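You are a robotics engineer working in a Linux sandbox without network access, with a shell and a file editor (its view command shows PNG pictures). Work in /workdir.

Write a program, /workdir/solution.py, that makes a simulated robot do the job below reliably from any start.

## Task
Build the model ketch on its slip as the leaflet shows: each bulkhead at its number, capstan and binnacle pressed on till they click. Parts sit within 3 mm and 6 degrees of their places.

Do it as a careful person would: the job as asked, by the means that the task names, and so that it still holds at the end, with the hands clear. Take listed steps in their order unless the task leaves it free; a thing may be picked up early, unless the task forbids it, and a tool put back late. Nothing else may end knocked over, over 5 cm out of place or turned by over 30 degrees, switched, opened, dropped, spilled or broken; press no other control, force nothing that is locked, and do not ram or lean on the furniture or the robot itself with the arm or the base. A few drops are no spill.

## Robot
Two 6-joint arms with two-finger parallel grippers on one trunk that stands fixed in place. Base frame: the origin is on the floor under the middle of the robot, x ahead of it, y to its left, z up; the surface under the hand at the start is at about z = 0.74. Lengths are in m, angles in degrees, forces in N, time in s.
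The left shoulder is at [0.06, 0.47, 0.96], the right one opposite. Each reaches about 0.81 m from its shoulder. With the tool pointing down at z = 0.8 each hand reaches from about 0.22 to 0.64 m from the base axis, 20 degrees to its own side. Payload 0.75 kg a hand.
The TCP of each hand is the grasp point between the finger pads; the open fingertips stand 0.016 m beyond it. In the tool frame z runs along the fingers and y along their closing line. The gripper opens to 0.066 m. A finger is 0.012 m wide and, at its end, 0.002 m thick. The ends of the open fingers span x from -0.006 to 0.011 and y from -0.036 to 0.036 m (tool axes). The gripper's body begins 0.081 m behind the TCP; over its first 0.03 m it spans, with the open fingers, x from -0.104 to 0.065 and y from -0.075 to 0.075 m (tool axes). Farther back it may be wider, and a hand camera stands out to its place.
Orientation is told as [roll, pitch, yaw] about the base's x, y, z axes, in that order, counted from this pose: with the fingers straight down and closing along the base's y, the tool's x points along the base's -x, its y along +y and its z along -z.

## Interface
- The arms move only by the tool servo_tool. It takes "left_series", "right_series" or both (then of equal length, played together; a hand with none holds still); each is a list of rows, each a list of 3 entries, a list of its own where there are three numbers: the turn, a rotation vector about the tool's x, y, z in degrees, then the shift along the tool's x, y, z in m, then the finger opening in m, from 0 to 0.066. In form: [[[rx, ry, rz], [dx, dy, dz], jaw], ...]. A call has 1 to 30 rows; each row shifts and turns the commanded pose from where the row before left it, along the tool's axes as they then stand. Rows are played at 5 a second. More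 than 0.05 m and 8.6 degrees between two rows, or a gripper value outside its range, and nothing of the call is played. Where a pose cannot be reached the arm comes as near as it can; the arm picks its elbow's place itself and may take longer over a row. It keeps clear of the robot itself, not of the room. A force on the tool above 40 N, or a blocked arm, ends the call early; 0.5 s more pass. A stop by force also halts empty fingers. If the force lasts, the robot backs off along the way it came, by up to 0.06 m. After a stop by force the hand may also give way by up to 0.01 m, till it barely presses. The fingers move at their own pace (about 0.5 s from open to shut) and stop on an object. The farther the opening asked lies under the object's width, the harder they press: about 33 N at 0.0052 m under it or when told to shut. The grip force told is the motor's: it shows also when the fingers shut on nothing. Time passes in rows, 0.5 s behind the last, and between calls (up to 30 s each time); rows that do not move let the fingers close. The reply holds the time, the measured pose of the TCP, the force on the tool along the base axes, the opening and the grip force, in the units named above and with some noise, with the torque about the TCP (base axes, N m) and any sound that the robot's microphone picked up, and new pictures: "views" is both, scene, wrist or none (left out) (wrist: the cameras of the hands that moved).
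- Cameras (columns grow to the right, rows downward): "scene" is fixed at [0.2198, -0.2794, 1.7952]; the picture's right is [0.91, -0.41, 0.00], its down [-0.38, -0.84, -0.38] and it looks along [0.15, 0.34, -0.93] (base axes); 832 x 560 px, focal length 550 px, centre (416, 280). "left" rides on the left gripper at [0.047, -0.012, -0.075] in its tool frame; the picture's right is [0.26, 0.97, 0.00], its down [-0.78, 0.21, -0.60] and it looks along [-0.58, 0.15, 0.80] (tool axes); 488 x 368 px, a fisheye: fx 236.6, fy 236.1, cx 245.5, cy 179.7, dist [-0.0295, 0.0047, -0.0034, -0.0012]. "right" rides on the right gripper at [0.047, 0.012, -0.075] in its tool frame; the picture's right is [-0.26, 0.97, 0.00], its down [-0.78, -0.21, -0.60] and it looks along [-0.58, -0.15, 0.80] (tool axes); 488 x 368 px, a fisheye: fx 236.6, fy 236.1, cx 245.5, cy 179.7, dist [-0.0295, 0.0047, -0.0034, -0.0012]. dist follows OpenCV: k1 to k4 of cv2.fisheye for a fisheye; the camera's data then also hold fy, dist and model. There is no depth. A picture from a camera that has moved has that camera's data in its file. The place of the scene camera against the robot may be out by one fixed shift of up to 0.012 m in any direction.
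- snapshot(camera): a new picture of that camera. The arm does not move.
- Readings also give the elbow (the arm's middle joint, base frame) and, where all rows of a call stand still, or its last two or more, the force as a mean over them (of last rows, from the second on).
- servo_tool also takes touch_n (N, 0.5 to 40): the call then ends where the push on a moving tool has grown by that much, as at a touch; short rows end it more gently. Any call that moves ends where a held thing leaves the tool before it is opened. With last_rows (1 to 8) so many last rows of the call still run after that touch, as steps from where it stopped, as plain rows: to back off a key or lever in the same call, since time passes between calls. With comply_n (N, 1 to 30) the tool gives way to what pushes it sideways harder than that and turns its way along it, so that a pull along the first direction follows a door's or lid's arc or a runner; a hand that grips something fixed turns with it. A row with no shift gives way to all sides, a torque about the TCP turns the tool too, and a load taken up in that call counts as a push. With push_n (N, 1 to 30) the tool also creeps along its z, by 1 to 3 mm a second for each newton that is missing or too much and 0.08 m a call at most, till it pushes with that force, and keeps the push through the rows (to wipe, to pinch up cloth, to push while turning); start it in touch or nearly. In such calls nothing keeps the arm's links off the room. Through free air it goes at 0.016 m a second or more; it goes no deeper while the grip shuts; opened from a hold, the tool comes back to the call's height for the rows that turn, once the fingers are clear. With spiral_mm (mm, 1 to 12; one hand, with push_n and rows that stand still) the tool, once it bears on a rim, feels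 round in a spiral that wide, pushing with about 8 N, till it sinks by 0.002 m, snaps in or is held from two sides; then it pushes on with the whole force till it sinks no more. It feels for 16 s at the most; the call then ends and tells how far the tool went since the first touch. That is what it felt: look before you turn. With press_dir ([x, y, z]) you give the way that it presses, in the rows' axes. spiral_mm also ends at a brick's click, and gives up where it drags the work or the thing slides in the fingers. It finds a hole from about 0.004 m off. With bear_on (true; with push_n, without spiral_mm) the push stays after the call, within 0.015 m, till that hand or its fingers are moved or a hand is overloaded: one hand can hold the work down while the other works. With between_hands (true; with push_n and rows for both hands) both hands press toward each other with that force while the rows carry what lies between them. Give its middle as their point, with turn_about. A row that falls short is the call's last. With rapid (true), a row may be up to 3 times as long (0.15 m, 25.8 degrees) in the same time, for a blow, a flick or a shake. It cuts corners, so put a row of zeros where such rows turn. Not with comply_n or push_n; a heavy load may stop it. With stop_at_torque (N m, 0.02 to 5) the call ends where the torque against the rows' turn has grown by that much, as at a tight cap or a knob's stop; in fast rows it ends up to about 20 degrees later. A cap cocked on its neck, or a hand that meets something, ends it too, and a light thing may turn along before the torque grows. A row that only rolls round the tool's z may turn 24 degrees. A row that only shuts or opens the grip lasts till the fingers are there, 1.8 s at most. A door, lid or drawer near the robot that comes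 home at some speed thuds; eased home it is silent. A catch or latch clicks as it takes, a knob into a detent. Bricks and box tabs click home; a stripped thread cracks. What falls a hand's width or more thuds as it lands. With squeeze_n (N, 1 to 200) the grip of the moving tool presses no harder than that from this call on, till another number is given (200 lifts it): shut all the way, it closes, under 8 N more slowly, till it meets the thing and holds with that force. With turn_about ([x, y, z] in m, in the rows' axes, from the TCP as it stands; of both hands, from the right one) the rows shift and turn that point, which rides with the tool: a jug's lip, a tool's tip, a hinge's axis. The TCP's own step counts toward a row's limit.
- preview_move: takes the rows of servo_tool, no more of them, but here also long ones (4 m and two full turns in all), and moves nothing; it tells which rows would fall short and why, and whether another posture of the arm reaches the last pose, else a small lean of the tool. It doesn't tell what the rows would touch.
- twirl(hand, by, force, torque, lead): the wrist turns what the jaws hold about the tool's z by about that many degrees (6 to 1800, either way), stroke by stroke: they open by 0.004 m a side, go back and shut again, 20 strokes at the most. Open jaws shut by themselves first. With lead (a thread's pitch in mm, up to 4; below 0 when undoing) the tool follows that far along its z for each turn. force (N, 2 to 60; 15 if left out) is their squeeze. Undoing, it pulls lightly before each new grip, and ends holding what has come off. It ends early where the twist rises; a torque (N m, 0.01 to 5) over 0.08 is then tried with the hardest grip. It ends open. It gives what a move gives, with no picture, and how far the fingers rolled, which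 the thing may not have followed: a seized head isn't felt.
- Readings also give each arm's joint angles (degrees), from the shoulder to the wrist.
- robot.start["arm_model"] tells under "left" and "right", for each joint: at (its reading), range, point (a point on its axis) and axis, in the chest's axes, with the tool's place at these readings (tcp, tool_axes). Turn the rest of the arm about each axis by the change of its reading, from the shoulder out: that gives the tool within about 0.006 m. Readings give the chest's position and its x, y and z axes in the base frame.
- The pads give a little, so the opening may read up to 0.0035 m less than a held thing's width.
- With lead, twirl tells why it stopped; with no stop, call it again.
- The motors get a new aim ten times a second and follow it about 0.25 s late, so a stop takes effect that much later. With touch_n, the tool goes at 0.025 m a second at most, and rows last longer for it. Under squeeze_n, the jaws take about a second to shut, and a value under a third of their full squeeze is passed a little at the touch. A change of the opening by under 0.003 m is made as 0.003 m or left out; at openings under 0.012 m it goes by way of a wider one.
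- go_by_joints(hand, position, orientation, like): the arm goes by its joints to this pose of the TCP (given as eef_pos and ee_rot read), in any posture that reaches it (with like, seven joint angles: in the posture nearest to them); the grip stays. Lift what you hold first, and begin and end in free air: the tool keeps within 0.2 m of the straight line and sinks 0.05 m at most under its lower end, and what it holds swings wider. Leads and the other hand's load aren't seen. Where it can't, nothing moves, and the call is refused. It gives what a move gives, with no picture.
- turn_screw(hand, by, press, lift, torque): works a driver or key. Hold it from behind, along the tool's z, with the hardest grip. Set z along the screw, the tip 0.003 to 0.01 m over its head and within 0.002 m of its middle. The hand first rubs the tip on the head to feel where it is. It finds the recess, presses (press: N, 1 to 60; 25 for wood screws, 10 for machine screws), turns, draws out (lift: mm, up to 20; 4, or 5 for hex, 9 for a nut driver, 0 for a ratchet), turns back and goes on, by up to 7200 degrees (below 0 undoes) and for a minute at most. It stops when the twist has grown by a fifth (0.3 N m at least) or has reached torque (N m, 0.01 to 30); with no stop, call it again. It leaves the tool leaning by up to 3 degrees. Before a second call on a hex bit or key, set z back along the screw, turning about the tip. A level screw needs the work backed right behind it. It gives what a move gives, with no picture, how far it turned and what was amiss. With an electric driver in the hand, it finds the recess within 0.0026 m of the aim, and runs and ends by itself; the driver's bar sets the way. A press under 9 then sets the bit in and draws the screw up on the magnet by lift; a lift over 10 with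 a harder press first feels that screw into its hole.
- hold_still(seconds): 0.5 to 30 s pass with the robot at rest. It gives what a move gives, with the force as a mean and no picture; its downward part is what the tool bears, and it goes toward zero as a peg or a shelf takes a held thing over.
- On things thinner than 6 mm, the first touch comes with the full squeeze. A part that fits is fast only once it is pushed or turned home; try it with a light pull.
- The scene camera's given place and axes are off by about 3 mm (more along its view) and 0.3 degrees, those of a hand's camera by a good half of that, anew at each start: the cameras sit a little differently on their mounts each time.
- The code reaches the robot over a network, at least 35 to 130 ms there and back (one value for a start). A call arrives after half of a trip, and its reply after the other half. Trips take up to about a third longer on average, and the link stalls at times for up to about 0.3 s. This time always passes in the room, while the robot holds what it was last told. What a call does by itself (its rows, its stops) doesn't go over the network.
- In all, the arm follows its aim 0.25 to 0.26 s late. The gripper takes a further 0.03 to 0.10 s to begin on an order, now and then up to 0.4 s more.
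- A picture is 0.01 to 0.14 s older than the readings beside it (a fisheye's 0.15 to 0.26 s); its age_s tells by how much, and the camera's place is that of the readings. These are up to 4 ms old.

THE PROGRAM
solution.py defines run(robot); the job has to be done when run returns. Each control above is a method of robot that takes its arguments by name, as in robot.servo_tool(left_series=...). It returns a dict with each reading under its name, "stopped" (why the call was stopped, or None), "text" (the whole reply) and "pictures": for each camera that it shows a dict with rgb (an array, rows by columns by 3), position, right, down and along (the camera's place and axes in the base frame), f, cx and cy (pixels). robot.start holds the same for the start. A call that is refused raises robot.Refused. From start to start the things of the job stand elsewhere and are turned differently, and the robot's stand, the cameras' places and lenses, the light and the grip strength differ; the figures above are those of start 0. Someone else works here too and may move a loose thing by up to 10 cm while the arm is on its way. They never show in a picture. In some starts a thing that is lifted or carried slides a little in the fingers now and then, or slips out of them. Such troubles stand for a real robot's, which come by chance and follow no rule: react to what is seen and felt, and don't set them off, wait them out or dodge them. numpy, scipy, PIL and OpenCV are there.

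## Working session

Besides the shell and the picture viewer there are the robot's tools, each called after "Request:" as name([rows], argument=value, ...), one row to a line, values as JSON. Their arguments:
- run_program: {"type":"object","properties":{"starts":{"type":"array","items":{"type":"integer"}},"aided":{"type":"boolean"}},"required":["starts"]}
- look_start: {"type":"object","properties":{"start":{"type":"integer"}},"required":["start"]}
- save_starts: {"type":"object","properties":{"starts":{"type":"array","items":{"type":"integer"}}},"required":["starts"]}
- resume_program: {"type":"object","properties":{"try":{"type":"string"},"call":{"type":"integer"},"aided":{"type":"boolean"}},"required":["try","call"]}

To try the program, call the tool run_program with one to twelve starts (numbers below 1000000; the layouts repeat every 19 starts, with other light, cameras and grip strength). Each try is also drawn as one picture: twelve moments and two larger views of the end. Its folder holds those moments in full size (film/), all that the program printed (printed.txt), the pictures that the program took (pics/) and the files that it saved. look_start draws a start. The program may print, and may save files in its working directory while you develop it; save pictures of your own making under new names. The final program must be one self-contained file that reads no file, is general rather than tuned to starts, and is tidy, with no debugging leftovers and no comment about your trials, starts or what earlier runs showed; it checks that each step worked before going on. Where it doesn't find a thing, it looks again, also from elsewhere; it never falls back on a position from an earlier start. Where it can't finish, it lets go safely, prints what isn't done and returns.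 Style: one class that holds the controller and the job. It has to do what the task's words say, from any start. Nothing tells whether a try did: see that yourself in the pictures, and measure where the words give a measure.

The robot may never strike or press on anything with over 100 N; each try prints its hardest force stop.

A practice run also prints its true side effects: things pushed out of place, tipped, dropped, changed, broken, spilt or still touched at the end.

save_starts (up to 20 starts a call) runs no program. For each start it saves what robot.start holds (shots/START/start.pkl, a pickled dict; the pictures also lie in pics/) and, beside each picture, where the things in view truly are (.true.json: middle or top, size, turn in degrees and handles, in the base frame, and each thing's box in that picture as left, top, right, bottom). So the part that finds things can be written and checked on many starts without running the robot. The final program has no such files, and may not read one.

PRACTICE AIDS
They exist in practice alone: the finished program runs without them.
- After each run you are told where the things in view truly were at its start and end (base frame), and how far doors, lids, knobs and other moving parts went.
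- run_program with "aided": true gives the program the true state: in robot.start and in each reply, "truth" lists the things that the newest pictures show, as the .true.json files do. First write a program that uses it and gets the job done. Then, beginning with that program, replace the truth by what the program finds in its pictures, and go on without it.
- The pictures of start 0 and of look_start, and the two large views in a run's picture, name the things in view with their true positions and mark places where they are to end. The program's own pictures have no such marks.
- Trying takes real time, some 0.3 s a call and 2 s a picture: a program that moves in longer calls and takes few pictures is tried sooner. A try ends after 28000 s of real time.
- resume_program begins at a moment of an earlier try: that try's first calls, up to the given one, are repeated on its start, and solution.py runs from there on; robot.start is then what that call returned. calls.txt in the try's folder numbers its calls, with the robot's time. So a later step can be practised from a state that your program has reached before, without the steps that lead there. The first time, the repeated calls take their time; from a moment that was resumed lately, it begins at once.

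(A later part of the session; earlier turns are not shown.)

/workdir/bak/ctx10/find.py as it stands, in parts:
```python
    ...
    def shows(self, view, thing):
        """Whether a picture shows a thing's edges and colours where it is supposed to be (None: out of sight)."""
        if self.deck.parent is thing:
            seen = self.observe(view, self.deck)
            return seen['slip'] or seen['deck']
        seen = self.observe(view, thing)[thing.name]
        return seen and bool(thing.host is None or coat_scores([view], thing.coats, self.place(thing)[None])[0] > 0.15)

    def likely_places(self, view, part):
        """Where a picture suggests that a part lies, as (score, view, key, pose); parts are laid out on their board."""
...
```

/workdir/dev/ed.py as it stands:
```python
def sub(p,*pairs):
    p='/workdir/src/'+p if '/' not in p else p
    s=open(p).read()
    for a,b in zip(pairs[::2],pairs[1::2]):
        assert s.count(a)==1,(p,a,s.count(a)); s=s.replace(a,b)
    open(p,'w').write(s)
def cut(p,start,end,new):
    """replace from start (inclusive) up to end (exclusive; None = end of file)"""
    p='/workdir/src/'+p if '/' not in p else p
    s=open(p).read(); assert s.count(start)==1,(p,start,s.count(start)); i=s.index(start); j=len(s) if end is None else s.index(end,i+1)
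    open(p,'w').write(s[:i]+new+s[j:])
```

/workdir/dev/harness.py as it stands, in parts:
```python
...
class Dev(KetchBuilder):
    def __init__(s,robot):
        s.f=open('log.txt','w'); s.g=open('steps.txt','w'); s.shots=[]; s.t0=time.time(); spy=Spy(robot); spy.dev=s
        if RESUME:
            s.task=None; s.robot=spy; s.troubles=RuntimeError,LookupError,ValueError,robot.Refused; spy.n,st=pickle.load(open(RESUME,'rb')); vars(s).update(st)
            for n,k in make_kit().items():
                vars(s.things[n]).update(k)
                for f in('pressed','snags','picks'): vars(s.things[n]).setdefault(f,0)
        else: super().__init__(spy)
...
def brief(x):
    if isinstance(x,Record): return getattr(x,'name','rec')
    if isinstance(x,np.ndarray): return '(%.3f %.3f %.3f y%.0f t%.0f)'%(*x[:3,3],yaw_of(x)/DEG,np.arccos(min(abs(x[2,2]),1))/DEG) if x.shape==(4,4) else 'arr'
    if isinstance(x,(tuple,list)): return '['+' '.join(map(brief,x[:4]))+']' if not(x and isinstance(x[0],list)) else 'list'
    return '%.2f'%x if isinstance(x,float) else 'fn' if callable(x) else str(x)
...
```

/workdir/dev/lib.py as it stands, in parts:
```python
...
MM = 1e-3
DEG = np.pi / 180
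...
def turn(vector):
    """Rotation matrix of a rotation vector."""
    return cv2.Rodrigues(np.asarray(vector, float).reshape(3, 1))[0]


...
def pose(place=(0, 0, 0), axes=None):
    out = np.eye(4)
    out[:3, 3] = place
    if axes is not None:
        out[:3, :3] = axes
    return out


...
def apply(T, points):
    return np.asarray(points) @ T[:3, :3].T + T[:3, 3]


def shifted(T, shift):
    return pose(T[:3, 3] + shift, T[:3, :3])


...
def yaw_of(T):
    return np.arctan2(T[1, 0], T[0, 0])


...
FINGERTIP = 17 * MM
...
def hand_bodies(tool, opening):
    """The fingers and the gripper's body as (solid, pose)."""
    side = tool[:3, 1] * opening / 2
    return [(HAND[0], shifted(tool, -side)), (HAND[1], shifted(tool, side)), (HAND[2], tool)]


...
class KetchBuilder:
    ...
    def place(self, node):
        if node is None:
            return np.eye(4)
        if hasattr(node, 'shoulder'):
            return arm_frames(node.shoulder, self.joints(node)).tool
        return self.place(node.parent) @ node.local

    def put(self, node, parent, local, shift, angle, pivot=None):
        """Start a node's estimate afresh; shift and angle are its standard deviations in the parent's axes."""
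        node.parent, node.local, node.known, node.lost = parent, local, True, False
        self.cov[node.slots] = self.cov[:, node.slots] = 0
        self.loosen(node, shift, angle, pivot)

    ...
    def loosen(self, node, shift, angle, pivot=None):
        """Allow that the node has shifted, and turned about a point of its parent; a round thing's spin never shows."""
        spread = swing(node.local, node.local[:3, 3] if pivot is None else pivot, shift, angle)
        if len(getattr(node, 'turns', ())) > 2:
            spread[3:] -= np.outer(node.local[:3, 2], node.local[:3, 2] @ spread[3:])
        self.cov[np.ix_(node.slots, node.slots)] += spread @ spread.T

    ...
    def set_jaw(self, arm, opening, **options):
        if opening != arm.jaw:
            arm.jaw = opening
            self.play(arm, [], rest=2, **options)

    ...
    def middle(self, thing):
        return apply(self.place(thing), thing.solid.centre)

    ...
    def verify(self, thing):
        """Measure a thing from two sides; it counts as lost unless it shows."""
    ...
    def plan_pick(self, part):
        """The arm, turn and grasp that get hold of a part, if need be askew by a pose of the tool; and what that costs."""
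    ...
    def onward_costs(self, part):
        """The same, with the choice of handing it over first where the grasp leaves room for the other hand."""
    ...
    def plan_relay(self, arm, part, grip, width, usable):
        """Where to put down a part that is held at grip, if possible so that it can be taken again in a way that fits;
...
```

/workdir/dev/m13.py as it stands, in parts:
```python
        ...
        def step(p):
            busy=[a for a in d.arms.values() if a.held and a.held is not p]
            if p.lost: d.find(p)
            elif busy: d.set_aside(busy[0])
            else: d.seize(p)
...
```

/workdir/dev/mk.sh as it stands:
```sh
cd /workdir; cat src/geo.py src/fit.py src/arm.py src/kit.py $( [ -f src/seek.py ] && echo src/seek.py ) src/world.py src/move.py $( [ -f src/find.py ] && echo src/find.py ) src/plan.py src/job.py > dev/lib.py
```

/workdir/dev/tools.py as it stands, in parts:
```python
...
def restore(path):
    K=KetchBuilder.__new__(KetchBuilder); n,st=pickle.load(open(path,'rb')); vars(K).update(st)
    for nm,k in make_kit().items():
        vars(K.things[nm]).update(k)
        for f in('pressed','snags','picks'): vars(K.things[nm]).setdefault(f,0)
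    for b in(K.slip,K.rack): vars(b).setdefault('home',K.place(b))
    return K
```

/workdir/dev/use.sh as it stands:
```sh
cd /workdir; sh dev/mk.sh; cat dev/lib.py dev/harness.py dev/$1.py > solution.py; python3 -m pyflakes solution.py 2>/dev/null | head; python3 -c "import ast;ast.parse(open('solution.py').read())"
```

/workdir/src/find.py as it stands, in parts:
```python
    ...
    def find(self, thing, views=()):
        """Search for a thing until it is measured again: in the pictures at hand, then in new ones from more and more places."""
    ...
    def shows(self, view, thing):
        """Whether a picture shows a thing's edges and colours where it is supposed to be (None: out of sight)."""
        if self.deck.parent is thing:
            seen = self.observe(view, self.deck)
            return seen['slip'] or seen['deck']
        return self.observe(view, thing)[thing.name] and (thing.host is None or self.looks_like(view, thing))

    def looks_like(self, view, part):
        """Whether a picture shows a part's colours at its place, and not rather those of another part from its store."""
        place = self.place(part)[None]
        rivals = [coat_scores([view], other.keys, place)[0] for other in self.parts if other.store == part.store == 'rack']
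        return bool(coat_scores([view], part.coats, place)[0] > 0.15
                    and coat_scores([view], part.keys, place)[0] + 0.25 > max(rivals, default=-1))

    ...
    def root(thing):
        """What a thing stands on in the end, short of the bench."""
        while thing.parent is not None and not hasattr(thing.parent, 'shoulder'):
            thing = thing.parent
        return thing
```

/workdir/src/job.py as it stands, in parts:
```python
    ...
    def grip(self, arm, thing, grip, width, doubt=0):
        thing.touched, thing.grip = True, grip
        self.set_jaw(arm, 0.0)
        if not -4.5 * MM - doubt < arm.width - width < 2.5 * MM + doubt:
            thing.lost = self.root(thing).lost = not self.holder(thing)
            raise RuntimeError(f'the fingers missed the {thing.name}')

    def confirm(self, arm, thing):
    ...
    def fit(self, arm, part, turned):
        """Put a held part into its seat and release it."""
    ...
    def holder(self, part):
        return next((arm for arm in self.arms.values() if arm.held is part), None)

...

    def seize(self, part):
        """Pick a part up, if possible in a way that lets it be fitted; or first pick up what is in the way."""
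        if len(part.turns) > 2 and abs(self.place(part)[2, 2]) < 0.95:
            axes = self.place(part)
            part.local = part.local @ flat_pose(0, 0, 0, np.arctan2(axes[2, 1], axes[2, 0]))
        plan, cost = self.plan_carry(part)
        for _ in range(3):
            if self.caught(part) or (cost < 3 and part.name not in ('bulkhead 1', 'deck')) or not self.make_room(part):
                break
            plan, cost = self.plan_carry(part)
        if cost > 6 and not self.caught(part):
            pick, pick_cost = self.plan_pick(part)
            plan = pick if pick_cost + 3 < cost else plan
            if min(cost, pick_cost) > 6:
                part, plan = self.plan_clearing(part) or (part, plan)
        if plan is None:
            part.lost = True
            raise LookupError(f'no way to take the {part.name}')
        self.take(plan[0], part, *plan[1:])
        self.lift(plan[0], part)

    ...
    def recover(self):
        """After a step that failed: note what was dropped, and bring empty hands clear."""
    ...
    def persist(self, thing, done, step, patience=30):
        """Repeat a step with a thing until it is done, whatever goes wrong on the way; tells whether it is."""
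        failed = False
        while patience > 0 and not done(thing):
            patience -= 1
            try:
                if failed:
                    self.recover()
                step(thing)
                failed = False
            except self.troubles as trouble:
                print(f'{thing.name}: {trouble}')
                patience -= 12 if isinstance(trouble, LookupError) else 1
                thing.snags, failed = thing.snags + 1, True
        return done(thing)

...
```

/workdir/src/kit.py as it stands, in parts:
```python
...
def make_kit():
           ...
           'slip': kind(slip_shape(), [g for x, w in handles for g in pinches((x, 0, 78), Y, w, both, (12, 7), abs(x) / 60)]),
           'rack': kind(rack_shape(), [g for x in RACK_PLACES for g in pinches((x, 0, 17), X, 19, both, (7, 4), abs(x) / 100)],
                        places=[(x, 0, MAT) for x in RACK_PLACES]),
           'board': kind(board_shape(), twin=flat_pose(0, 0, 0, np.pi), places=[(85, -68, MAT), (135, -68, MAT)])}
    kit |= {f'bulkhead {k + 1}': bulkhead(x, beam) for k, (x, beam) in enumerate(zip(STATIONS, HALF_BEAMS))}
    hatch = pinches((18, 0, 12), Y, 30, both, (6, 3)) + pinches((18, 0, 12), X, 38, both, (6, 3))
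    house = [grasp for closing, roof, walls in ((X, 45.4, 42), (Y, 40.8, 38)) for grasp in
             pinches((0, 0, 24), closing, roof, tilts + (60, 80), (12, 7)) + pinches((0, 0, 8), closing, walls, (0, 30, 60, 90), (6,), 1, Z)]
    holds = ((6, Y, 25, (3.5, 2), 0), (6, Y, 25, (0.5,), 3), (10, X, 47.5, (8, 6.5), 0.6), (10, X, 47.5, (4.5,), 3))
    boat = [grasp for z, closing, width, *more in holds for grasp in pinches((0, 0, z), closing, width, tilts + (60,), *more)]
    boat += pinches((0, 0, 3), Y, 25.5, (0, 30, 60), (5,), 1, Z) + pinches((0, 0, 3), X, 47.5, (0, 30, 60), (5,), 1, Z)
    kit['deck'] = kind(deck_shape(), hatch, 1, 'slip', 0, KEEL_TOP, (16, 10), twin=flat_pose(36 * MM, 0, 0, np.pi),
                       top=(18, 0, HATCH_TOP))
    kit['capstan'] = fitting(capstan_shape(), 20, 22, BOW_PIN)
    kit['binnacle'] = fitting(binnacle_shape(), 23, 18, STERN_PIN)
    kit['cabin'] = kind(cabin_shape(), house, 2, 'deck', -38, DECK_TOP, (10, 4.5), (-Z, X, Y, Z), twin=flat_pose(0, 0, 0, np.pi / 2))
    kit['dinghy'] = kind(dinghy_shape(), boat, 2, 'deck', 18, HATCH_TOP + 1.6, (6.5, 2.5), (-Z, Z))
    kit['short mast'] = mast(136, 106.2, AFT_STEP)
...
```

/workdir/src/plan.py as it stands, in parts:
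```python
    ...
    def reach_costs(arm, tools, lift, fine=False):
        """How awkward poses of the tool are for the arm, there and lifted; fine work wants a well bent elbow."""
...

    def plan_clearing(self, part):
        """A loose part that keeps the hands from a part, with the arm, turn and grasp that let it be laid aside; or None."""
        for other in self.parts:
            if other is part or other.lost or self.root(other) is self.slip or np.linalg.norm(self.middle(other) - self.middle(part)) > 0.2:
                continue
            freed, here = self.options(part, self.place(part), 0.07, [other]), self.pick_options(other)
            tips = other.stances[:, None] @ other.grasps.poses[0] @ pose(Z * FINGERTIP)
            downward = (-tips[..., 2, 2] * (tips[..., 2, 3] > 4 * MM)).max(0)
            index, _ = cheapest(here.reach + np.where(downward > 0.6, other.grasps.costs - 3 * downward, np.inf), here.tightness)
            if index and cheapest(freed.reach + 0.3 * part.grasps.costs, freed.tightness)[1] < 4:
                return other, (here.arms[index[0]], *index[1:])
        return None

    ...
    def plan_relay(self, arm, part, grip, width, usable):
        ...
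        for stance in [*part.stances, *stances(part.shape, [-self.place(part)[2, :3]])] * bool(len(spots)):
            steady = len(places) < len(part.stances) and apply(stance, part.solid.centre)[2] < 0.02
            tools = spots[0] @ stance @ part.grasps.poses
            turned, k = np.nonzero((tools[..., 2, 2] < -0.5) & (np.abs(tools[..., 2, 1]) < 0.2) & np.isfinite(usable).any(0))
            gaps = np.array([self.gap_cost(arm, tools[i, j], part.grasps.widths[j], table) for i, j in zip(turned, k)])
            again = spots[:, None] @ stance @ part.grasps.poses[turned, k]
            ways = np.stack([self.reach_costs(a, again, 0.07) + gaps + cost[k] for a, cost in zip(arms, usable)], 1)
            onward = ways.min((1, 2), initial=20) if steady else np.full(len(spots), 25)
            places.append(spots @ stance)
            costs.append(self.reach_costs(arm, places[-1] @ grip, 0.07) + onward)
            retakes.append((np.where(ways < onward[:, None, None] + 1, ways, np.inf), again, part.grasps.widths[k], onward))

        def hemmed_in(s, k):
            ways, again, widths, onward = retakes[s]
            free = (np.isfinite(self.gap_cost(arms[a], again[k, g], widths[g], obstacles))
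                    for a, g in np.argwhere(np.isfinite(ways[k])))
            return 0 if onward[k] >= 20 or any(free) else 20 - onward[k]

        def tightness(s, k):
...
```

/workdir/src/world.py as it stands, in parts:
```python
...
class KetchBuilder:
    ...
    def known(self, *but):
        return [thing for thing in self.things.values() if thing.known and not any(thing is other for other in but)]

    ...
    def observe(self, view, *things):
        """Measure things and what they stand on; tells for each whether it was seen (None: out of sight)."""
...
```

View /workdir/v/a.png

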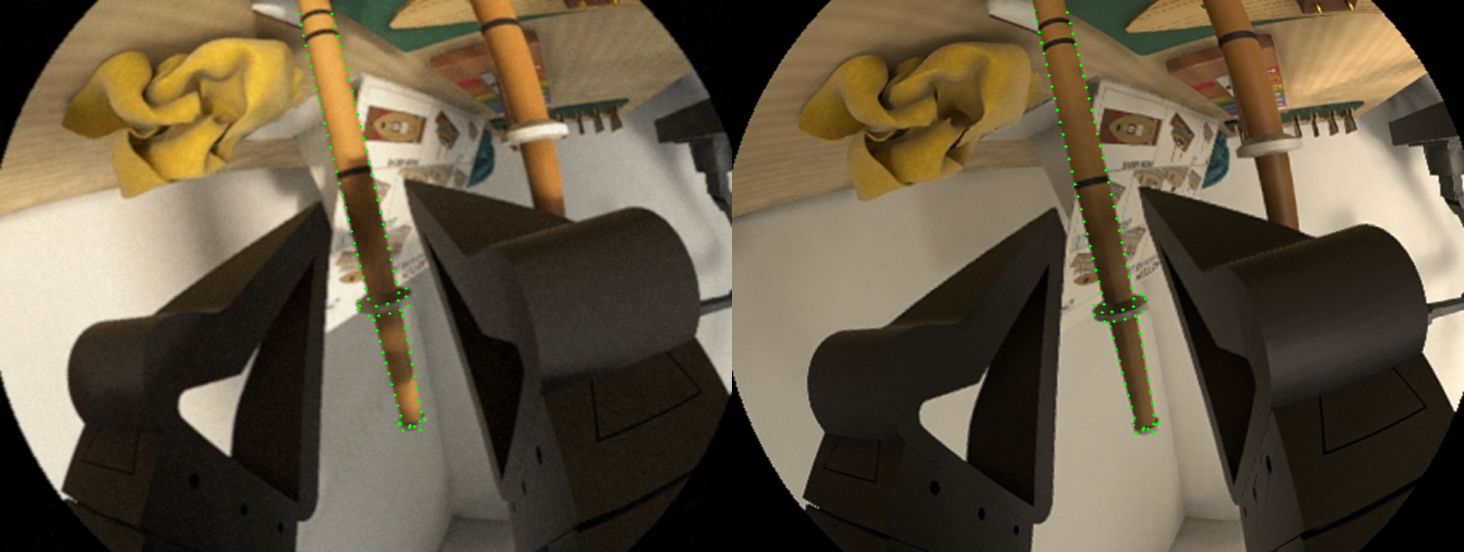

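```bash
cd /workdir && cat src/world.py
```

```text
SNAGS = 4


class KetchBuilder:
    """Builds the ketch: keeps an estimate of the arms, cameras and things, plans the moves and does the job."""

    def __init__(self, robot):
        self.robot = robot
        self.troubles = RuntimeError, LookupError, ValueError, robot.Refused
        self.cov = np.zeros((0, 0))
        self.nodes = []
        self.task = None
        self.arms = {name: self.add_arm(name) for name in ('left', 'right')}
        self.read(robot.start)
        self.scene = self.add_node(name='scene', arm=None, error=SCENE_CAMERA_ERROR)
        self.put(self.scene, None, make_view(robot.start['pictures']['scene']).told, 8 * MM, 0.3 * DEG)
        self.things = {name: self.add_node(name=name, known=False, lost=True, touched=False, clicked=False, pressed=0,
                                           sights=(), tries=0, picks=0, snags=0, stock=0, **kind)
                       for name, kind in make_kit().items()}
        self.bench, self.slip, self.rack, self.board, *self.parts = self.things.values()
        self.deck = self.things['deck']

    # ------------------------------------------------------------ the estimate
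    # Cameras and things hang on an arm, on one another or on the room. One Kalman filter holds the errors of them all
    # and of the arms' joint readings, so every picture of a known thing also calibrates the arm that took it.

    def add_node(self, size=6, **fields):
        slots = np.arange(size) + len(self.cov)
        self.cov = np.pad(self.cov, (0, size))
        self.nodes.append(Record(slots=slots, parent=None, local=np.eye(4), **fields))
        return self.nodes[-1]

    def add_arm(self, name):
        start = self.robot.start
        model, chest = start['arm_model'][name], np.array(start['chest position'])
        tool = read_pose(start[name + '_eef_pos'], start[name + '_ee_rot'])
        arm = self.add_node(12, name=name, shoulder=chest + model['point'][1], errors=np.zeros((2, 6)), q=None,
                            aim=tool, synced=False, jaw=WIDEST, held=None, calibrated=False)
        self.cov[arm.slots, arm.slots] = np.r_[JOINT_OFFSETS, JOINT_WOBBLE] ** 2
        lens = make_view(start['pictures'][name])
        arm.camera = self.add_node(name=name, arm=arm, lens=lens, error=HAND_CAMERA_ERROR)
        self.put(arm.camera, arm, inverse(tool) @ lens.told, 1.5 * MM, 0.2 * DEG)
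        return arm

    def read(self, reply):
        """Take in the readings of a reply."""
        for name, arm in self.arms.items():
            self.set_joints(arm, read_pose(reply[name + '_eef_pos'], reply[name + '_ee_rot']))
            arm.width = reply[name + '_width']
        if self.task and any(sound in reply['text'] for sound in ('snap', 'click')):
            self.task.clicked = True
        self.reply = reply

    def set_joints(self, arm, tool):
        """The part of a joint's error that depends on the posture is forgotten as the arm moves."""
        q = solve_joints(arm.shoulder, tool)
        kept = 1.0 if arm.q is None else np.exp(-np.linalg.norm(q - arm.q) / (60 * DEG))
        slots = arm.slots[6:]
        self.cov[slots] *= kept
        self.cov[:, slots] *= kept
        self.cov[slots, slots] += (1 - kept ** 2) * JOINT_WOBBLE ** 2
        arm.errors[1] *= kept
        arm.q = q

    @staticmethod
    def joints(arm):
        """The true joint angles."""
        return arm.q + arm.errors.sum(0)

    def place(self, node):
        if node is None:
            return np.eye(4)
        if hasattr(node, 'shoulder'):
            return arm_frames(node.shoulder, self.joints(node)).tool
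        return self.place(node.parent) @ node.local

    def put(self, node, parent, local, shift, angle, pivot=None):
        """Start a node's estimate afresh; shift and angle are its standard deviations in the parent's axes."""
        node.parent, node.local, node.known, node.lost = parent, local, True, False
        self.cov[node.slots] = self.cov[:, node.slots] = 0
        self.loosen(node, shift, angle, pivot)

    def hang(self, node, parent, shift, angle):
        """Hang a node on another parent, where it is."""
        self.put(node, parent, inverse(self.place(parent)) @ self.place(node), shift, angle)

    def loosen(self, node, shift, angle, pivot=None):
        """Allow that the node has shifted, and turned about a point of its parent; a round thing's spin never shows."""
        spread = swing(node.local, node.local[:3, 3] if pivot is None else pivot, shift, angle)
        if len(getattr(node, 'turns', ())) > 2:
            spread[3:] -= np.outer(node.local[:3, 2], node.local[:3, 2] @ spread[3:])
        self.cov[np.ix_(node.slots, node.slots)] += spread @ spread.T

    def motions(self, node, point):
        """How each of the filter's errors shifts and turns a point that rides on the node."""
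        out = np.zeros((6, len(self.cov)))
        while node is not None:
            if hasattr(node, 'shoulder'):
                frames = arm_frames(node.shoulder, self.joints(node))
                out[:, node.slots] = np.tile(np.c_[np.cross(frames.axes, point - frames.points), frames.axes].T, 2)
            else:
                axes = self.place(node.parent)[:3, :3]
                out[:3, node.slots[:3]] = out[3:, node.slots[3:]] = axes
                out[:3, node.slots[3:]] = np.cross(axes.T, point - self.place(node)[:3, 3]).T
            node = node.parent
        return out

    def correct(self, errors):
        for node in self.nodes:
            if hasattr(node, 'shoulder'):
                node.errors += errors[node.slots].reshape(2, 6)
            else:
                node.local = nudged(node.local, errors[node.slots])

    # ------------------------------------------------------------ looking

    def known(self, *but):
        return [thing for thing in self.things.values() if thing.known and not any(thing is other for other in but)]

    def shapes(self, *but):
        return [(thing.shape, self.place(thing)) for thing in self.known(self.bench, *but)]

    def set_screens(self, view):
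        """Bring the view's pose up to date and note what the hands hide in it."""
        view.pose = self.place(view.camera)
        view.screens = [screen for arm in self.arms.values() for screen in self.screens(arm, own=arm is view.camera.arm)]

    def screens(self, arm, q=None, own=False):
        frames = arm_frames(arm.shoulder, self.joints(arm) if q is None else q)
        links = [] if own else [(FOREARM, frames.forearm), (UPPER_LINK, frames.upper)]
        return [(hand_screen(round(arm.width, 3), own), frames.tool)] + links

    def measure(self, view, thing, least=None):
        """Fit a thing to a picture and, if it fits, let the filter learn from it."""
        for final in (False, True):
            self.set_screens(view)
            prior = self.place(thing)
            motions = self.motions(thing, prior[:3, 3]) - self.motions(view.camera, prior[:3, 3])
            cov = motions @ self.cov @ motions.T + np.diag(view.camera.error ** 2)
            fit = match_shape(view, thing.shape, prior, np.linalg.cholesky(cov), self.shapes(thing))
            fit.good = fit.count >= 15 and fit.share >= (least or thing.least)
            if not fit.good:
                return fit
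            gain, step = self.cov @ motions.T @ np.linalg.inv(cov), difference(fit.pose, prior)
            self.correct(gain @ step)
            if final or np.linalg.norm(step[3:]) < 1.5 * DEG:
                self.cov -= gain @ (cov - fit.cov) @ gain.T
                self.cov = (self.cov + self.cov.T) / 2
                self.set_screens(view)
                return fit

    def snap(self, camera):
        view = make_view(self.robot.snapshot(camera=camera.name)['pictures'][camera.name])
        view.camera = camera
        return view

    def observe(self, view, *things):
        """Measure things and what they stand on; tells for each whether it was seen (None: out of sight)."""
        links = []
        for thing in things:
            line = []
            while thing is not None and not hasattr(thing, 'shoulder'):
                line, thing = [thing] + line, thing.parent
            links += [link for link in line if not any(link is other for other in links)]
        fits = {thing.name: self.measure(view, thing) for thing in links}
        return {name: True if fit.good else False if fit.count >= 30 else None for name, fit in fits.items()}
```

```bash
cd /workdir && cat > dev/p1.py <<'EOF'
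from ed import *
sub('job.py','''        thing.touched, thing.grip = True, grip
        self.set_jaw(arm, 0.0)
        if not -4.5 * MM - doubt < arm.width - width < 2.5 * MM + doubt:
            thing.lost = self.root(thing).lost = not self.holder(thing)
            raise RuntimeError(f'the fingers missed the {thing.name}')
''','''        """Shut the fingers on a thing; at first only to a little under its width, so that a miss does not shoot it away."""
        thing.touched, thing.grip = True, grip
        for opening in width - doubt - 7.5 * MM, 0.0:
            self.set_jaw(arm, opening if opening > 0.012 else 0.0)
            if not -4.5 * MM - doubt < arm.width - width < 2.5 * MM + doubt:
                thing.lost = self.root(thing).lost = not self.holder(thing)
                self.set_jaw(arm, arm.width + 8 * MM if arm.width > 2 * MM else 0.0)
                raise RuntimeError(f'the fingers missed the {thing.name}')
''','''        failed = False
        while patience > 0 and not done(thing):
            patience -= 1
            try:
                if failed:
                    self.recover()
                step(thing)
                failed = False
            except self.troubles as trouble:
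                print(f'{thing.name}: {trouble}')
                patience -= 12 if isinstance(trouble, LookupError) else 1
                thing.snags, failed = thing.snags + 1, True
''','''        while patience > 0 and (self.troubled or not done(thing)):
            try:
                if self.troubled:
                    self.recover()
                else:
                    patience -= 1
                    step(thing)
                self.troubled = False
            except self.troubles as trouble:
                print(f'{thing.name}: {trouble}')
                patience -= 12 if isinstance(trouble, LookupError) else 1
                thing.snags, self.troubled = thing.snags + 1, True
''','''            if min(cost, pick_cost) > 6:
''','''            if min(cost, pick_cost) > 6:
                for other in self.neighbours(part):
                    with suppress(LookupError):
                        if other.lost:
                            self.find(other)
''')
sub('world.py',"        self.task = None\n","        self.task, self.troubled = None, False\n",
"snags=0, stock=0,","snags=0, stock=0, share=0,",
"            fit.good = fit.count >= 15 and fit.share >= (least or thing.least)\n","            fit.good = fit.count >= 15 and fit.share >= (least or thing.least)\n            thing.share = fit.share * (fit.count >= 60)\n")
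sub('find.py','''        """Whether a picture shows a thing's edges and colours where it is supposed to be (None: out of sight)."""''',
'''        """Whether a picture shows a thing where it is supposed to be (None: out of sight). Its colours have to show too,
        unless its edges leave no doubt."""''',
'''        return self.observe(view, thing)[thing.name] and (thing.host is None or self.looks_like(view, thing))
''','''        seen = self.observe(view, thing)[thing.name]
        plain = thing.host is None or (thing.share > 0.75 and thing.store != 'rack')
        return seen and (plain or self.looks_like(view, thing))
''')
sub('plan.py','''    def plan_clearing(self, part):''','''    def neighbours(self, part):
        """The loose parts near a part."""
        return [other for other in self.known(part) if other.host and self.root(other) is not self.slip
                and np.linalg.norm(self.middle(other) - self.middle(part)) < 0.2]

    def plan_clearing(self, part):''','''        for other in self.parts:
            if other is part or other.lost or self.root(other) is self.slip or np.linalg.norm(self.middle(other) - self.middle(part)) > 0.2:
                continue
''','''        for other in (other for other in self.neighbours(part) if not other.lost):
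''','''            places.append(spots @ stance)
            costs.append(self.reach_costs(arm, places[-1] @ grip, 0.07) + onward)
''','''            tips = min(apply(T, body.points)[:, 2].min() for body, T in hand_bodies(stance @ grip, width + 0.014))
            drop = np.clip(3 * MM - tips, 0, 7 * MM)
            places.append(spots @ shifted(stance, Z * drop))
            costs.append(self.reach_costs(arm, places[-1] @ grip, 0.07) + onward + 200 * drop)
''')
sub('kit.py',"""    holds = ((6, Y, 25, (3.5, 2), 0), (6, Y, 25, (0.5,), 3), (10, X, 47.5, (8, 6.5), 0.6), (10, X, 47.5, (4.5,), 3))
""","""    holds = [(6, Y, 25, (3.5, 2), 0), (6, Y, 25, (0.5,), 3)] + [(3, X, 47.5, (depth,), 4 - 0.7 * depth) for depth in (5, 3.5, 2, 0.5, -1)]
""")
EOF
cd dev && PYTHONPATH=. python3 p1.py; sed -i "s/for f in('pressed','snags','picks')/for f in('pressed','snags','picks','share')/" harness.py tools.py; sed -i "s/s.task=None; s.robot=spy;/s.task=None; s.troubled=False; s.robot=spy;/" harness.py; cd ..; sh dev/mk.sh; cd dev; python3 c100.py
```

```text
(0.628 -0.260 0.748 y90 t26)
carry None inf
pick None inf
(np.int64(11), np.int64(49))
carry None inf
pick ('right', np.int64(1), np.int64(92), '(0.000 0.000 0.000 y0 t0)') 2.7370129785238344
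(0.624 -0.259 0.768 y1 t19) tip [ 0.629 -0.26   0.752] x axis [0.947 0.015 0.322] tip in part [ 0.    -0.707  3.707]
1 42 1.41 2.23 0.7 [ 0.   2.9 -1.1]
1 54 1.38 1.83 1.75 [0.  2.  0.1]
1 66 1.35 0.76 2.8 [0.  1.1 1.4]
1 68 0.62 1.26 2.94 [0.  1.4 1.6]
1 78 1.33 0.43 3.85 [0.  0.3 2.6]
1 80 0.61 1.9 3.99 [0.  0.4 2.6]
1 90 1.3 0.32 4.9 [ 0.  -0.6  3.8]
1 91 1.3 2.37 4.9 [ 0.  -0.6  3.8]
1 92 0.59 0.63 5.04 [ 0.  -0.7  3.7]
relay (0.358 -0.236 0.750 y30 t0) 3.813831292857881
[inf inf]
0.658 -0.249 28
carry ('right', np.int64(1), np.int64(29)) 6.21451921851866
pick ('right', np.int64(1), np.int64(29), '(0.000 0.000 0.000 y0 t0)') 3.334680147084054
(0.652 -0.252 0.761 y-152 t25) tip [ 0.658 -0.249  0.746] x axis [-0.8   -0.425 -0.423] tip in part [-0.211  0.     5.547]
0.668 -0.246 28
carry ('right', np.int64(1), np.int64(29)) 6.405460589344697
pick ('right', np.int64(1), np.int64(29), '(0.000 0.000 0.000 y0 t0)') 3.525621517910091
(0.662 -0.249 0.761 y-152 t25) tip [ 0.668 -0.246  0.746] x axis [-0.8   -0.425 -0.423] tip in part [-0.211  0.     5.547]
0.657 -0.272 168
carry ('right', np.int64(0), np.int64(9)) 3.4909057716936696
pick ('right', np.int64(0), np.int64(28), '(0.000 0.000 0.000 y0 t0)') 2.028544272676743
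(0.650 -0.271 0.761 y-12 t25) tip [ 0.657 -0.272  0.746] x axis [ 0.887 -0.188  0.423] tip in part [-0.211  0.     5.547]
0.682 -0.298 -49
carry None inf
pick ('right', np.int64(1), np.int64(31), '(-0.003 -0.003 -0.001 y-21 t18)') 7.42617107318765
(0.675 -0.294 0.762 y158 t37) tip [ 0.684 -0.297  0.748] x axis [-0.741  0.298 -0.602] tip in part [-0.287  0.     5.59 ]
```

```bash
cd /workdir && cat > dev/p1.py <<'EOF'
from ed import *
sub('job.py','''                for other in self.neighbours(part):
                    with suppress(LookupError):
                        if other.lost:
                            self.find(other)
''','','''            pick, pick_cost = self.plan_pick(part)
''','''            self.size_up(part)
            pick, pick_cost = self.plan_pick(part)
''','''    def seize(self, part):''','''    def size_up(self, part):
        """Measure a part that is hard to take, and what lies around it, anew."""
        for other in self.neighbours(part):
            if other.lost:
                with suppress(LookupError):
                    self.find(other)
        self.loosen(self.board, (2 * MM, 2 * MM, 0), (0, 0, 0.7 * DEG))
        self.loosen(part, 1.5 * MM, 3 * DEG)
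        if not self.verify(part):
            raise RuntimeError(f'the {part.name} is not where it was')

    def seize(self, part):''')
sub('kit.py',"""[(3, X, 47.5, (depth,), 4 - 0.7 * depth) for depth in (5, 3.5, 2, 0.5, -1)]""","""[(4.5, X, 47.5, (d,), 4.5 - 0.8 * d) for d in (5.5, 4, 2.5, 1, -0.5)]""")
EOF
cd dev && PYTHONPATH=. python3 p1.py; cd ..; sh dev/mk.sh; cd dev; cat > c100.py <<'EOF'
from tools import *
K=restore('/workdir/runs/047_start304/cp_dinghy.pkl')
p=K.things['dinghy']
def b(x): return '(%.3f %.3f %.3f y%.0f t%.0f)'%(*x[:3,3],yaw_of(x)/DEG,np.arccos(min(abs(x[2,2]),1))/DEG)
K.put(K.things['tall mast'],None,pose((.31,-.124,.756),turn(Y*90*DEG)),MM,DEG)
B=K.place(K.board)
for tilt,dx,dz in((25,0,0),(25,0,2),(25,-1,1),(25,1,2),(32,0,0),(32,0,2),(38,0,0)):
    t=tilt*DEG; z=12.1*np.sin(t); x=164.8+(8-z)/np.tan(t)
    K.put(p,None,B@pose(np.array([x+dx,-27,z+dz])*MM,turn(Y*t)@turn(Z*90*DEG)),MM,DEG)
    pl,c=K.plan_pick(p)
    if pl:
        T=K.place(p)@p.grasps.poses[pl[1],pl[2]]@pl[3]; tip=apply(p.grasps.poses[0,pl[2]]@pl[3],Z*FINGERTIP)/MM
        goal,c2=K.plan_relay(K.arms['right'],p,p.grasps.poses[0,pl[2]],.047,K.onward_costs(p))
        print(tilt,dx,dz,b(K.place(p)),pl[2],'%.2f'%c,b(T),'tip',tip.round(1),b(pl[3]),'relay',b(goal),'%.1f'%c2)
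EOF
python3 c100.py
```

```text
25 0 0 (0.629 -0.260 0.745 y91 t25) 42 2.33 (0.629 -0.260 0.760 y1 t10) tip [ 0.   3.2 -0. ] (0.000 0.000 0.000 y0 t0) relay (0.358 -0.236 0.754 y30 t0) 4.4
25 0 2 (0.629 -0.260 0.747 y91 t25) 42 1.82 (0.629 -0.260 0.762 y1 t10) tip [ 0.   3.2 -0. ] (0.000 0.000 0.000 y0 t0) relay (0.358 -0.236 0.754 y30 t0) 4.4
25 -1 1 (0.628 -0.260 0.746 y91 t25) 54 2.44 (0.628 -0.260 0.763 y1 t10) tip [0.  2.3 1.2] (0.000 0.000 0.000 y0 t0) relay (0.358 -0.236 0.752 y30 t0) 4.2
25 1 2 (0.630 -0.260 0.747 y91 t25) 42 1.82 (0.630 -0.260 0.762 y1 t10) tip [ 0.   3.2 -0. ] (0.000 0.000 0.000 y0 t0) relay (0.358 -0.236 0.754 y30 t0) 4.4
32 0 0 (0.625 -0.260 0.746 y91 t32) 92 3.47 (0.624 -0.260 0.767 y1 t13) tip [ 0.  -0.4  4.9] (0.000 0.000 0.000 y0 t0) relay (0.358 -0.236 0.749 y30 t0) 3.6
32 0 2 (0.625 -0.260 0.748 y91 t32) 68 2.58 (0.624 -0.260 0.766 y1 t13) tip [0.  1.8 2.7] (0.000 0.000 0.000 y0 t0) relay (0.358 -0.236 0.751 y30 t0) 4.0
38 0 0 (0.623 -0.260 0.747 y91 t38) 92 3.36 (0.624 -0.260 0.768 y1 t7) tip [ 0.  -0.4  4.9] (0.000 0.000 0.000 y0 t0) relay (0.358 -0.236 0.749 y30 t0) 3.6
```

```bash
cd /workdir && sh dev/use.sh m13 && cp -r src bak/ctx15a
```

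```text
(no output)
```

Request:
run_program(starts=[304,285,323,361,380,399,266], aided=true)

```text
start 304: the program ran to its end; ended at 443 s after 160 calls; force stops 0; side effects: none; picture: runs/050_start304/film.png
truly, at the start (base frame, m): keel building slip middle [0.552, 0.097, 0.791], turned -87.0 degrees; bulkhead middle [0.426, 0.439, 0.773], turned -2.0 degrees; bulkhead middle [0.558, 0.435, 0.773], turned -2.0 degrees; bulkhead middle [0.338, 0.442, 0.773], turned -2.0 degrees; bulkhead middle [0.602, 0.433, 0.773], turned -2.0 degrees; bulkhead middle [0.47, 0.438, 0.773], turned -2.0 degrees; bulkhead middle [0.382, 0.44, 0.773], turned -2.0 degrees; bulkhead middle [0.514, 0.436, 0.773], turned -2.0 degrees; ship deck middle [0.453, -0.192, 0.76], turned 0.0 degrees; ship cabin middle [0.274, -0.288, 0.758], turned -47.0 degrees; dinghy middle [0.629, -0.266, 0.753], turned -90.0 degrees; short mast middle [0.54, -0.308, 0.816], turned -90.0 degrees; tall mast middle [0.59, -0.308, 0.841], turned -90.0 degrees; capstan middle [0.437, -0.324, 0.761], turned -90.0 degrees; binnacle middle [0.485, -0.292, 0.764], turned -90.0 degrees; ship fittings board middle [0.455, -0.24, 0.755], turned -90.0 degrees
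truly, at the end (base frame, m): keel building slip middle [0.552, 0.097, 0.791], turned -87.0 degrees; bulkhead middle [0.426, 0.439, 0.773], turned -2.0 degrees; bulkhead middle [0.558, 0.435, 0.773], turned -2.0 degrees; bulkhead middle [0.338, 0.442, 0.773], turned -2.0 degrees; bulkhead middle [0.602, 0.433, 0.773], turned -2.0 degrees; bulkhead middle [0.47, 0.438, 0.773], turned -2.0 degrees; bulkhead middle [0.382, 0.44, 0.773], turned -2.0 degrees; bulkhead middle [0.514, 0.436, 0.773], turned -2.0 degrees; ship deck middle [0.453, -0.192, 0.76], turned 0.0 degrees; ship cabin middle [0.274, -0.288, 0.758], turned -47.0 degrees; dinghy middle [0.345, 0.234, 0.748], turned -120.0 degrees; short mast middle [0.54, -0.308, 0.816], turned -90.0 degrees; tall mast middle [0.344, 0.0, 0.747], turned 174.0 degrees; capstan middle [0.437, -0.324, 0.761], turned -90.0 degrees; binnacle middle [0.436, -0.277, 0.764], turned -87.0 degrees; bulkhead board middle [0.47, 0.438, 0.75], turned -92.0 degrees

start 285: the program ran to its end; ended at 423 s after 149 calls; force stops 0; side effects: none; picture: runs/050_start285/film.png
truly, at the start (base frame, m): keel building slip middle [0.552, 0.097, 0.791], turned -87.0 degrees; bulkhead middle [0.426, 0.439, 0.773], turned -2.0 degrees; bulkhead middle [0.558, 0.435, 0.773], turned -2.0 degrees; bulkhead middle [0.338, 0.442, 0.773], turned -2.0 degrees; bulkhead middle [0.602, 0.433, 0.773], turned -2.0 degrees; bulkhead middle [0.47, 0.438, 0.773], turned -2.0 degrees; bulkhead middle [0.382, 0.44, 0.773], turned -2.0 degrees; bulkhead middle [0.514, 0.436, 0.773], turned -2.0 degrees; ship deck middle [0.453, -0.192, 0.76], turned 0.0 degrees; ship cabin middle [0.274, -0.288, 0.758], turned -47.0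 degrees; dinghy middle [0.629, -0.266, 0.753], turned -90.0 degrees; short mast middle [0.54, -0.308, 0.816], turned -90.0 degrees; tall mast middle [0.59, -0.308, 0.841], turned -90.0 degrees; capstan middle [0.437, -0.324, 0.761], turned -90.0 degrees; binnacle middle [0.485, -0.292, 0.764], turned -90.0 degrees; bulkhead board middle [0.47, 0.438, 0.75], turned -92.0 degrees
truly, at the end (base frame, m): keel building slip middle [0.552, 0.097, 0.791], turned -87.0 degrees; bulkhead middle [0.426, 0.439, 0.773], turned -2.0 degrees; bulkhead middle [0.558, 0.435, 0.773], turned -2.0 degrees; bulkhead middle [0.338, 0.442, 0.773], turned -2.0 degrees; bulkhead middle [0.602, 0.433, 0.773], turned -2.0 degrees; bulkhead middle [0.382, 0.44, 0.773], turned -2.0 degrees; bulkhead middle [0.514, 0.436, 0.773], turned -2.0 degrees; ship deck middle [0.453, -0.192, 0.76], turned 0.0 degrees; ship cabin middle [0.274, -0.288, 0.758], turned -47.0 degrees; dinghy middle [0.342, 0.234, 0.748], turned -117.0 degrees; short mast middle [0.539, -0.308, 0.816], turned -90.0 degrees; tall mast middle [0.344, 0.079, 0.747], turned 174.0 degrees; capstan middle [0.437, -0.324, 0.761], turned -90.0 degrees; binnacle middle [0.485, -0.292, 0.764], turned -90.0 degrees; bulkhead board middle [0.47, 0.438, 0.75], turned -92.0 degrees; ketch leaflet middle [0.745, 0.111, 0.873], turned -84.0 degrees

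start 323: the program ran to its end; ended at 419 s after 142 calls; force stops 0; side effects: none; picture: runs/050_start323/film.png
truly, at the start (base frame, m): keel building slip middle [0.552, 0.097, 0.791], turned -87.0 degrees; bulkhead middle [0.426, 0.439, 0.773], turned -2.0 degrees; bulkhead middle [0.558, 0.435, 0.773], turned -2.0 degrees; bulkhead middle [0.338, 0.442, 0.773], turned -2.0 degrees; bulkhead middle [0.602, 0.433, 0.773], turned -2.0 degrees; bulkhead middle [0.47, 0.438, 0.773], turned -2.0 degrees; bulkhead middle [0.382, 0.44, 0.773], turned -2.0 degrees; bulkhead middle [0.514, 0.436, 0.773], turned -2.0 degrees; ship deck middle [0.453, -0.192, 0.76], turned 0.0 degrees; ship cabin middle [0.274, -0.288, 0.758], turned -47.0 degrees; dinghy middle [0.629, -0.266, 0.753], turned -90.0 degrees; short mast middle [0.54, -0.308, 0.816], turned -90.0 degrees; tall mast middle [0.59, -0.308, 0.841], turned -90.0 degrees; capstan middle [0.437, -0.324, 0.761], turned -90.0 degrees; binnacle middle [0.485, -0.292, 0.764], turned -90.0 degrees; ship fittings board middle [0.455, -0.24, 0.755], turned -90.0 degrees
truly, at the end (base frame, m): keel building slip middle [0.552, 0.097, 0.791], turned -87.0 degrees; bulkhead middle [0.426, 0.439, 0.773], turned -2.0 degrees; bulkhead middle [0.558, 0.435, 0.773], turned -2.0 degrees; bulkhead middle [0.338, 0.442, 0.773], turned -2.0 degrees; bulkhead middle [0.602, 0.433, 0.773], turned -2.0 degrees; bulkhead middle [0.47, 0.438, 0.773], turned -2.0 degrees; bulkhead middle [0.382, 0.44, 0.773], turned -2.0 degrees; bulkhead middle [0.514, 0.436, 0.773], turned -2.0 degrees; ship deck middle [0.453, -0.192, 0.76], turned 0.0 degrees; ship cabin middle [0.274, -0.288, 0.758], turned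 -47.0 degrees; dinghy middle [0.374, 0.236, 0.748], turned 29.0 degrees; short mast middle [0.54, -0.308, 0.816], turned -90.0 degrees; tall mast middle [0.341, 0.08, 0.747], turned 174.0 degrees; capstan middle [0.437, -0.324, 0.761], turned -90.0 degrees; binnacle middle [0.485, -0.292, 0.764], turned -90.0 degrees; bulkhead board middle [0.47, 0.438, 0.75], turned -92.0 degrees

start 361: the program ran to its end; ended at 397 s after 144 calls; force stops 0; side effects: none; picture: runs/050_start361/film.png
truly, at the start (base frame, m): keel building slip middle [0.552, 0.097, 0.791], turned -87.0 degrees; bulkhead middle [0.426, 0.439, 0.773], turned -2.0 degrees; bulkhead middle [0.558, 0.435, 0.773], turned -2.0 degrees; bulkhead middle [0.338, 0.442, 0.773], turned -2.0 degrees; bulkhead middle [0.602, 0.433, 0.773], turned -2.0 degrees; bulkhead middle [0.47, 0.438, 0.773], turned -2.0 degrees; bulkhead middle [0.382, 0.44, 0.773], turned -2.0 degrees; bulkhead middle [0.514, 0.436, 0.773], turned -2.0 degrees; ship deck middle [0.453, -0.192, 0.76], turned 0.0 degrees; ship cabin middle [0.274, -0.288, 0.758], turned -47.0 degrees; dinghy middle [0.629, -0.266, 0.753], turned -90.0 degrees; short mast middle [0.54, -0.308, 0.816], turned -90.0 degrees; tall mast middle [0.59, -0.308, 0.841], turned -90.0 degrees; capstan middle [0.437, -0.324, 0.761], turned -90.0 degrees; binnacle middle [0.485, -0.292, 0.764], turned -90.0 degrees; ship fittings board middle [0.455, -0.24, 0.755], turned -90.0 degrees
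truly, at the end (base frame, m): keel building slip middle [0.552, 0.097, 0.791], turned -87.0 degrees; bulkhead middle [0.558, 0.435, 0.773], turned -2.0 degrees; bulkhead middle [0.338, 0.442, 0.773], turned -2.0 degrees; bulkhead middle [0.602, 0.433, 0.773], turned -2.0 degrees; bulkhead middle [0.47, 0.438, 0.773], turned -2.0 degrees; bulkhead middle [0.382, 0.44, 0.773], turned -2.0 degrees; bulkhead middle [0.514, 0.436, 0.773], turned -2.0 degrees; ship deck middle [0.453, -0.192, 0.76], turned 0.0 degrees; ship cabin middle [0.274, -0.288, 0.758], turned -47.0 degrees; dinghy middle [0.343, 0.234, 0.748], turned -120.0 degrees; short mast middle [0.54, -0.308, 0.816], turned -90.0 degrees; tall mast middle [0.396, -0.405, 0.747], turned -95.0 degrees; capstan middle [0.437, -0.324, 0.761], turned -90.0 degrees; binnacle middle [0.485, -0.292, 0.764], turned -90.0 degrees; bulkhead board middle [0.47, 0.438, 0.75], turned -92.0 degrees; ketch leaflet middle [0.745, 0.111, 0.873], turned -84.0 degrees

start 380: the program ran to its end; ended at 348 s after 137 calls; force stops 0; side effects: none; picture: runs/050_start380/film.png
truly, at the start (base frame, m): keel building slip middle [0.552, 0.097, 0.791], turned -87.0 degrees; bulkhead middle [0.426, 0.439, 0.773], turned -2.0 degrees; bulkhead middle [0.558, 0.435, 0.773], turned -2.0 degrees; bulkhead middle [0.338, 0.442, 0.773], turned -2.0 degrees; bulkhead middle [0.602, 0.433, 0.773], turned -2.0 degrees; bulkhead middle [0.47, 0.438, 0.773], turned -2.0 degrees; bulkhead middle [0.382, 0.44, 0.773], turned -2.0 degrees; bulkhead middle [0.514, 0.436, 0.773], turned -2.0 degrees; ship deck middle [0.453, -0.192, 0.76], turned 0.0 degrees; ship cabin middle [0.274, -0.288, 0.758], turned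 -47.0 degrees; dinghy middle [0.629, -0.266, 0.753], turned -90.0 degrees; short mast middle [0.54, -0.308, 0.816], turned -90.0 degrees; tall mast middle [0.59, -0.308, 0.841], turned -90.0 degrees; capstan middle [0.437, -0.324, 0.761], turned -90.0 degrees; binnacle middle [0.485, -0.292, 0.764], turned -90.0 degrees; bulkhead board middle [0.47, 0.438, 0.75], turned -92.0 degrees
truly, at the end (base frame, m): keel building slip middle [0.552, 0.097, 0.791], turned -87.0 degrees; bulkhead middle [0.426, 0.439, 0.773], turned -2.0 degrees; bulkhead middle [0.558, 0.435, 0.773], turned -2.0 degrees; bulkhead middle [0.338, 0.442, 0.773], turned -2.0 degrees; bulkhead middle [0.602, 0.433, 0.773], turned -2.0 degrees; bulkhead middle [0.47, 0.438, 0.773], turned -2.0 degrees; bulkhead middle [0.514, 0.436, 0.773], turned -2.0 degrees; ship deck middle [0.453, -0.192, 0.76], turned 0.0 degrees; ship cabin middle [0.274, -0.288, 0.758], turned -47.0 degrees; dinghy middle [0.345, 0.234, 0.748], turned -121.0 degrees; short mast middle [0.54, -0.308, 0.816], turned -90.0 degrees; tall mast middle [0.391, -0.404, 0.747], turned 94.0 degrees; capstan middle [0.437, -0.324, 0.761], turned -90.0 degrees; binnacle middle [0.485, -0.292, 0.764], turned -90.0 degrees; bulkhead board middle [0.47, 0.438, 0.75], turned -92.0 degrees; ketch leaflet middle [0.745, 0.111, 0.873], turned -84.0 degrees

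start 399: the program ran to its end; ended at 398 s after 144 calls; force stops 0; side effects: none; picture: runs/050_start399/film.png
truly, at the start (base frame, m): keel building slip middle [0.552, 0.097, 0.791], turned -87.0 degrees; bulkhead middle [0.426, 0.439, 0.773], turned -2.0 degrees; bulkhead middle [0.558, 0.435, 0.773], turned -2.0 degrees; bulkhead middle [0.338, 0.442, 0.773], turned -2.0 degrees; bulkhead middle [0.602, 0.433, 0.773], turned -2.0 degrees; bulkhead middle [0.47, 0.438, 0.773], turned -2.0 degrees; bulkhead middle [0.382, 0.44, 0.773], turned -2.0 degrees; bulkhead middle [0.514, 0.436, 0.773], turned -2.0 degrees; ship deck middle [0.453, -0.192, 0.76], turned 0.0 degrees; ship cabin middle [0.274, -0.288, 0.758], turned -47.0 degrees; dinghy middle [0.629, -0.266, 0.753], turned -90.0 degrees; short mast middle [0.54, -0.308, 0.816], turned -90.0 degrees; tall mast middle [0.59, -0.308, 0.841], turned -90.0 degrees; capstan middle [0.437, -0.324, 0.761], turned -90.0 degrees; binnacle middle [0.485, -0.292, 0.764], turned -90.0 degrees; ship fittings board middle [0.455, -0.24, 0.755], turned -90.0 degrees
truly, at the end (base frame, m): keel building slip middle [0.552, 0.097, 0.791], turned -87.0 degrees; bulkhead middle [0.426, 0.439, 0.773], turned -2.0 degrees; bulkhead middle [0.558, 0.435, 0.773], turned -2.0 degrees; bulkhead middle [0.338, 0.442, 0.773], turned -2.0 degrees; bulkhead middle [0.602, 0.433, 0.773], turned -2.0 degrees; bulkhead middle [0.47, 0.438, 0.773], turned -2.0 degrees; bulkhead middle [0.382, 0.44, 0.773], turned -2.0 degrees; bulkhead middle [0.514, 0.436, 0.773], turned -2.0 degrees; ship deck middle [0.453, -0.192, 0.76], turned 0.0 degrees; ship cabin middle [0.274, -0.288, 0.758], turned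 -47.0 degrees; dinghy middle [0.374, 0.237, 0.748], turned 30.0 degrees; short mast middle [0.54, -0.308, 0.816], turned -90.0 degrees; tall mast middle [0.343, 0.002, 0.747], turned 174.0 degrees; capstan middle [0.437, -0.324, 0.761], turned -90.0 degrees; binnacle middle [0.485, -0.292, 0.764], turned -90.0 degrees; bulkhead board middle [0.47, 0.438, 0.75], turned -92.0 degrees

start 266: the program ran to its end; ended at 419 s after 143 calls; force stops 0; side effects: none; picture: runs/050_start266/film.png
truly, at the start (base frame, m): keel building slip middle [0.552, 0.097, 0.791], turned -87.0 degrees; bulkhead middle [0.426, 0.439, 0.773], turned -2.0 degrees; bulkhead middle [0.558, 0.435, 0.773], turned -2.0 degrees; bulkhead middle [0.338, 0.442, 0.773], turned -2.0 degrees; bulkhead middle [0.602, 0.433, 0.773], turned -2.0 degrees; bulkhead middle [0.47, 0.438, 0.773], turned -2.0 degrees; bulkhead middle [0.382, 0.44, 0.773], turned -2.0 degrees; bulkhead middle [0.514, 0.436, 0.773], turned -2.0 degrees; ship deck middle [0.453, -0.192, 0.76], turned 0.0 degrees; ship cabin middle [0.274, -0.288, 0.758], turned -47.0 degrees; dinghy middle [0.629, -0.266, 0.753], turned -90.0 degrees; short mast middle [0.54, -0.308, 0.816], turned -90.0 degrees; tall mast middle [0.59, -0.308, 0.841], turned -90.0 degrees; capstan middle [0.437, -0.324, 0.761], turned -90.0 degrees; binnacle middle [0.485, -0.292, 0.764], turned -90.0 degrees; ship fittings board middle [0.455, -0.24, 0.755], turned -90.0 degrees
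truly, at the end (base frame, m): keel building slip middle [0.552, 0.097, 0.791], turned -87.0 degrees; bulkhead middle [0.558, 0.435, 0.773], turned -2.0 degrees; bulkhead middle [0.338, 0.442, 0.773], turned -2.0 degrees; bulkhead middle [0.602, 0.433, 0.773], turned -2.0 degrees; bulkhead middle [0.47, 0.438, 0.773], turned -2.0 degrees; bulkhead middle [0.382, 0.44, 0.773], turned -2.0 degrees; bulkhead middle [0.514, 0.436, 0.773], turned -2.0 degrees; ship deck middle [0.453, -0.192, 0.76], turned 0.0 degrees; ship cabin middle [0.274, -0.288, 0.758], turned -47.0 degrees; dinghy middle [0.345, 0.234, 0.748], turned -121.0 degrees; short mast middle [0.54, -0.308, 0.816], turned -90.0 degrees; tall mast middle [0.343, 0.08, 0.747], turned 174.0 degrees; capstan middle [0.437, -0.324, 0.761], turned -90.0 degrees; binnacle middle [0.485, -0.292, 0.764], turned -90.0 degrees; bulkhead board middle [0.47, 0.438, 0.75], turned -92.0 degrees; ketch leaflet middle [0.745, 0.111, 0.873], turned -84.0 degrees
```

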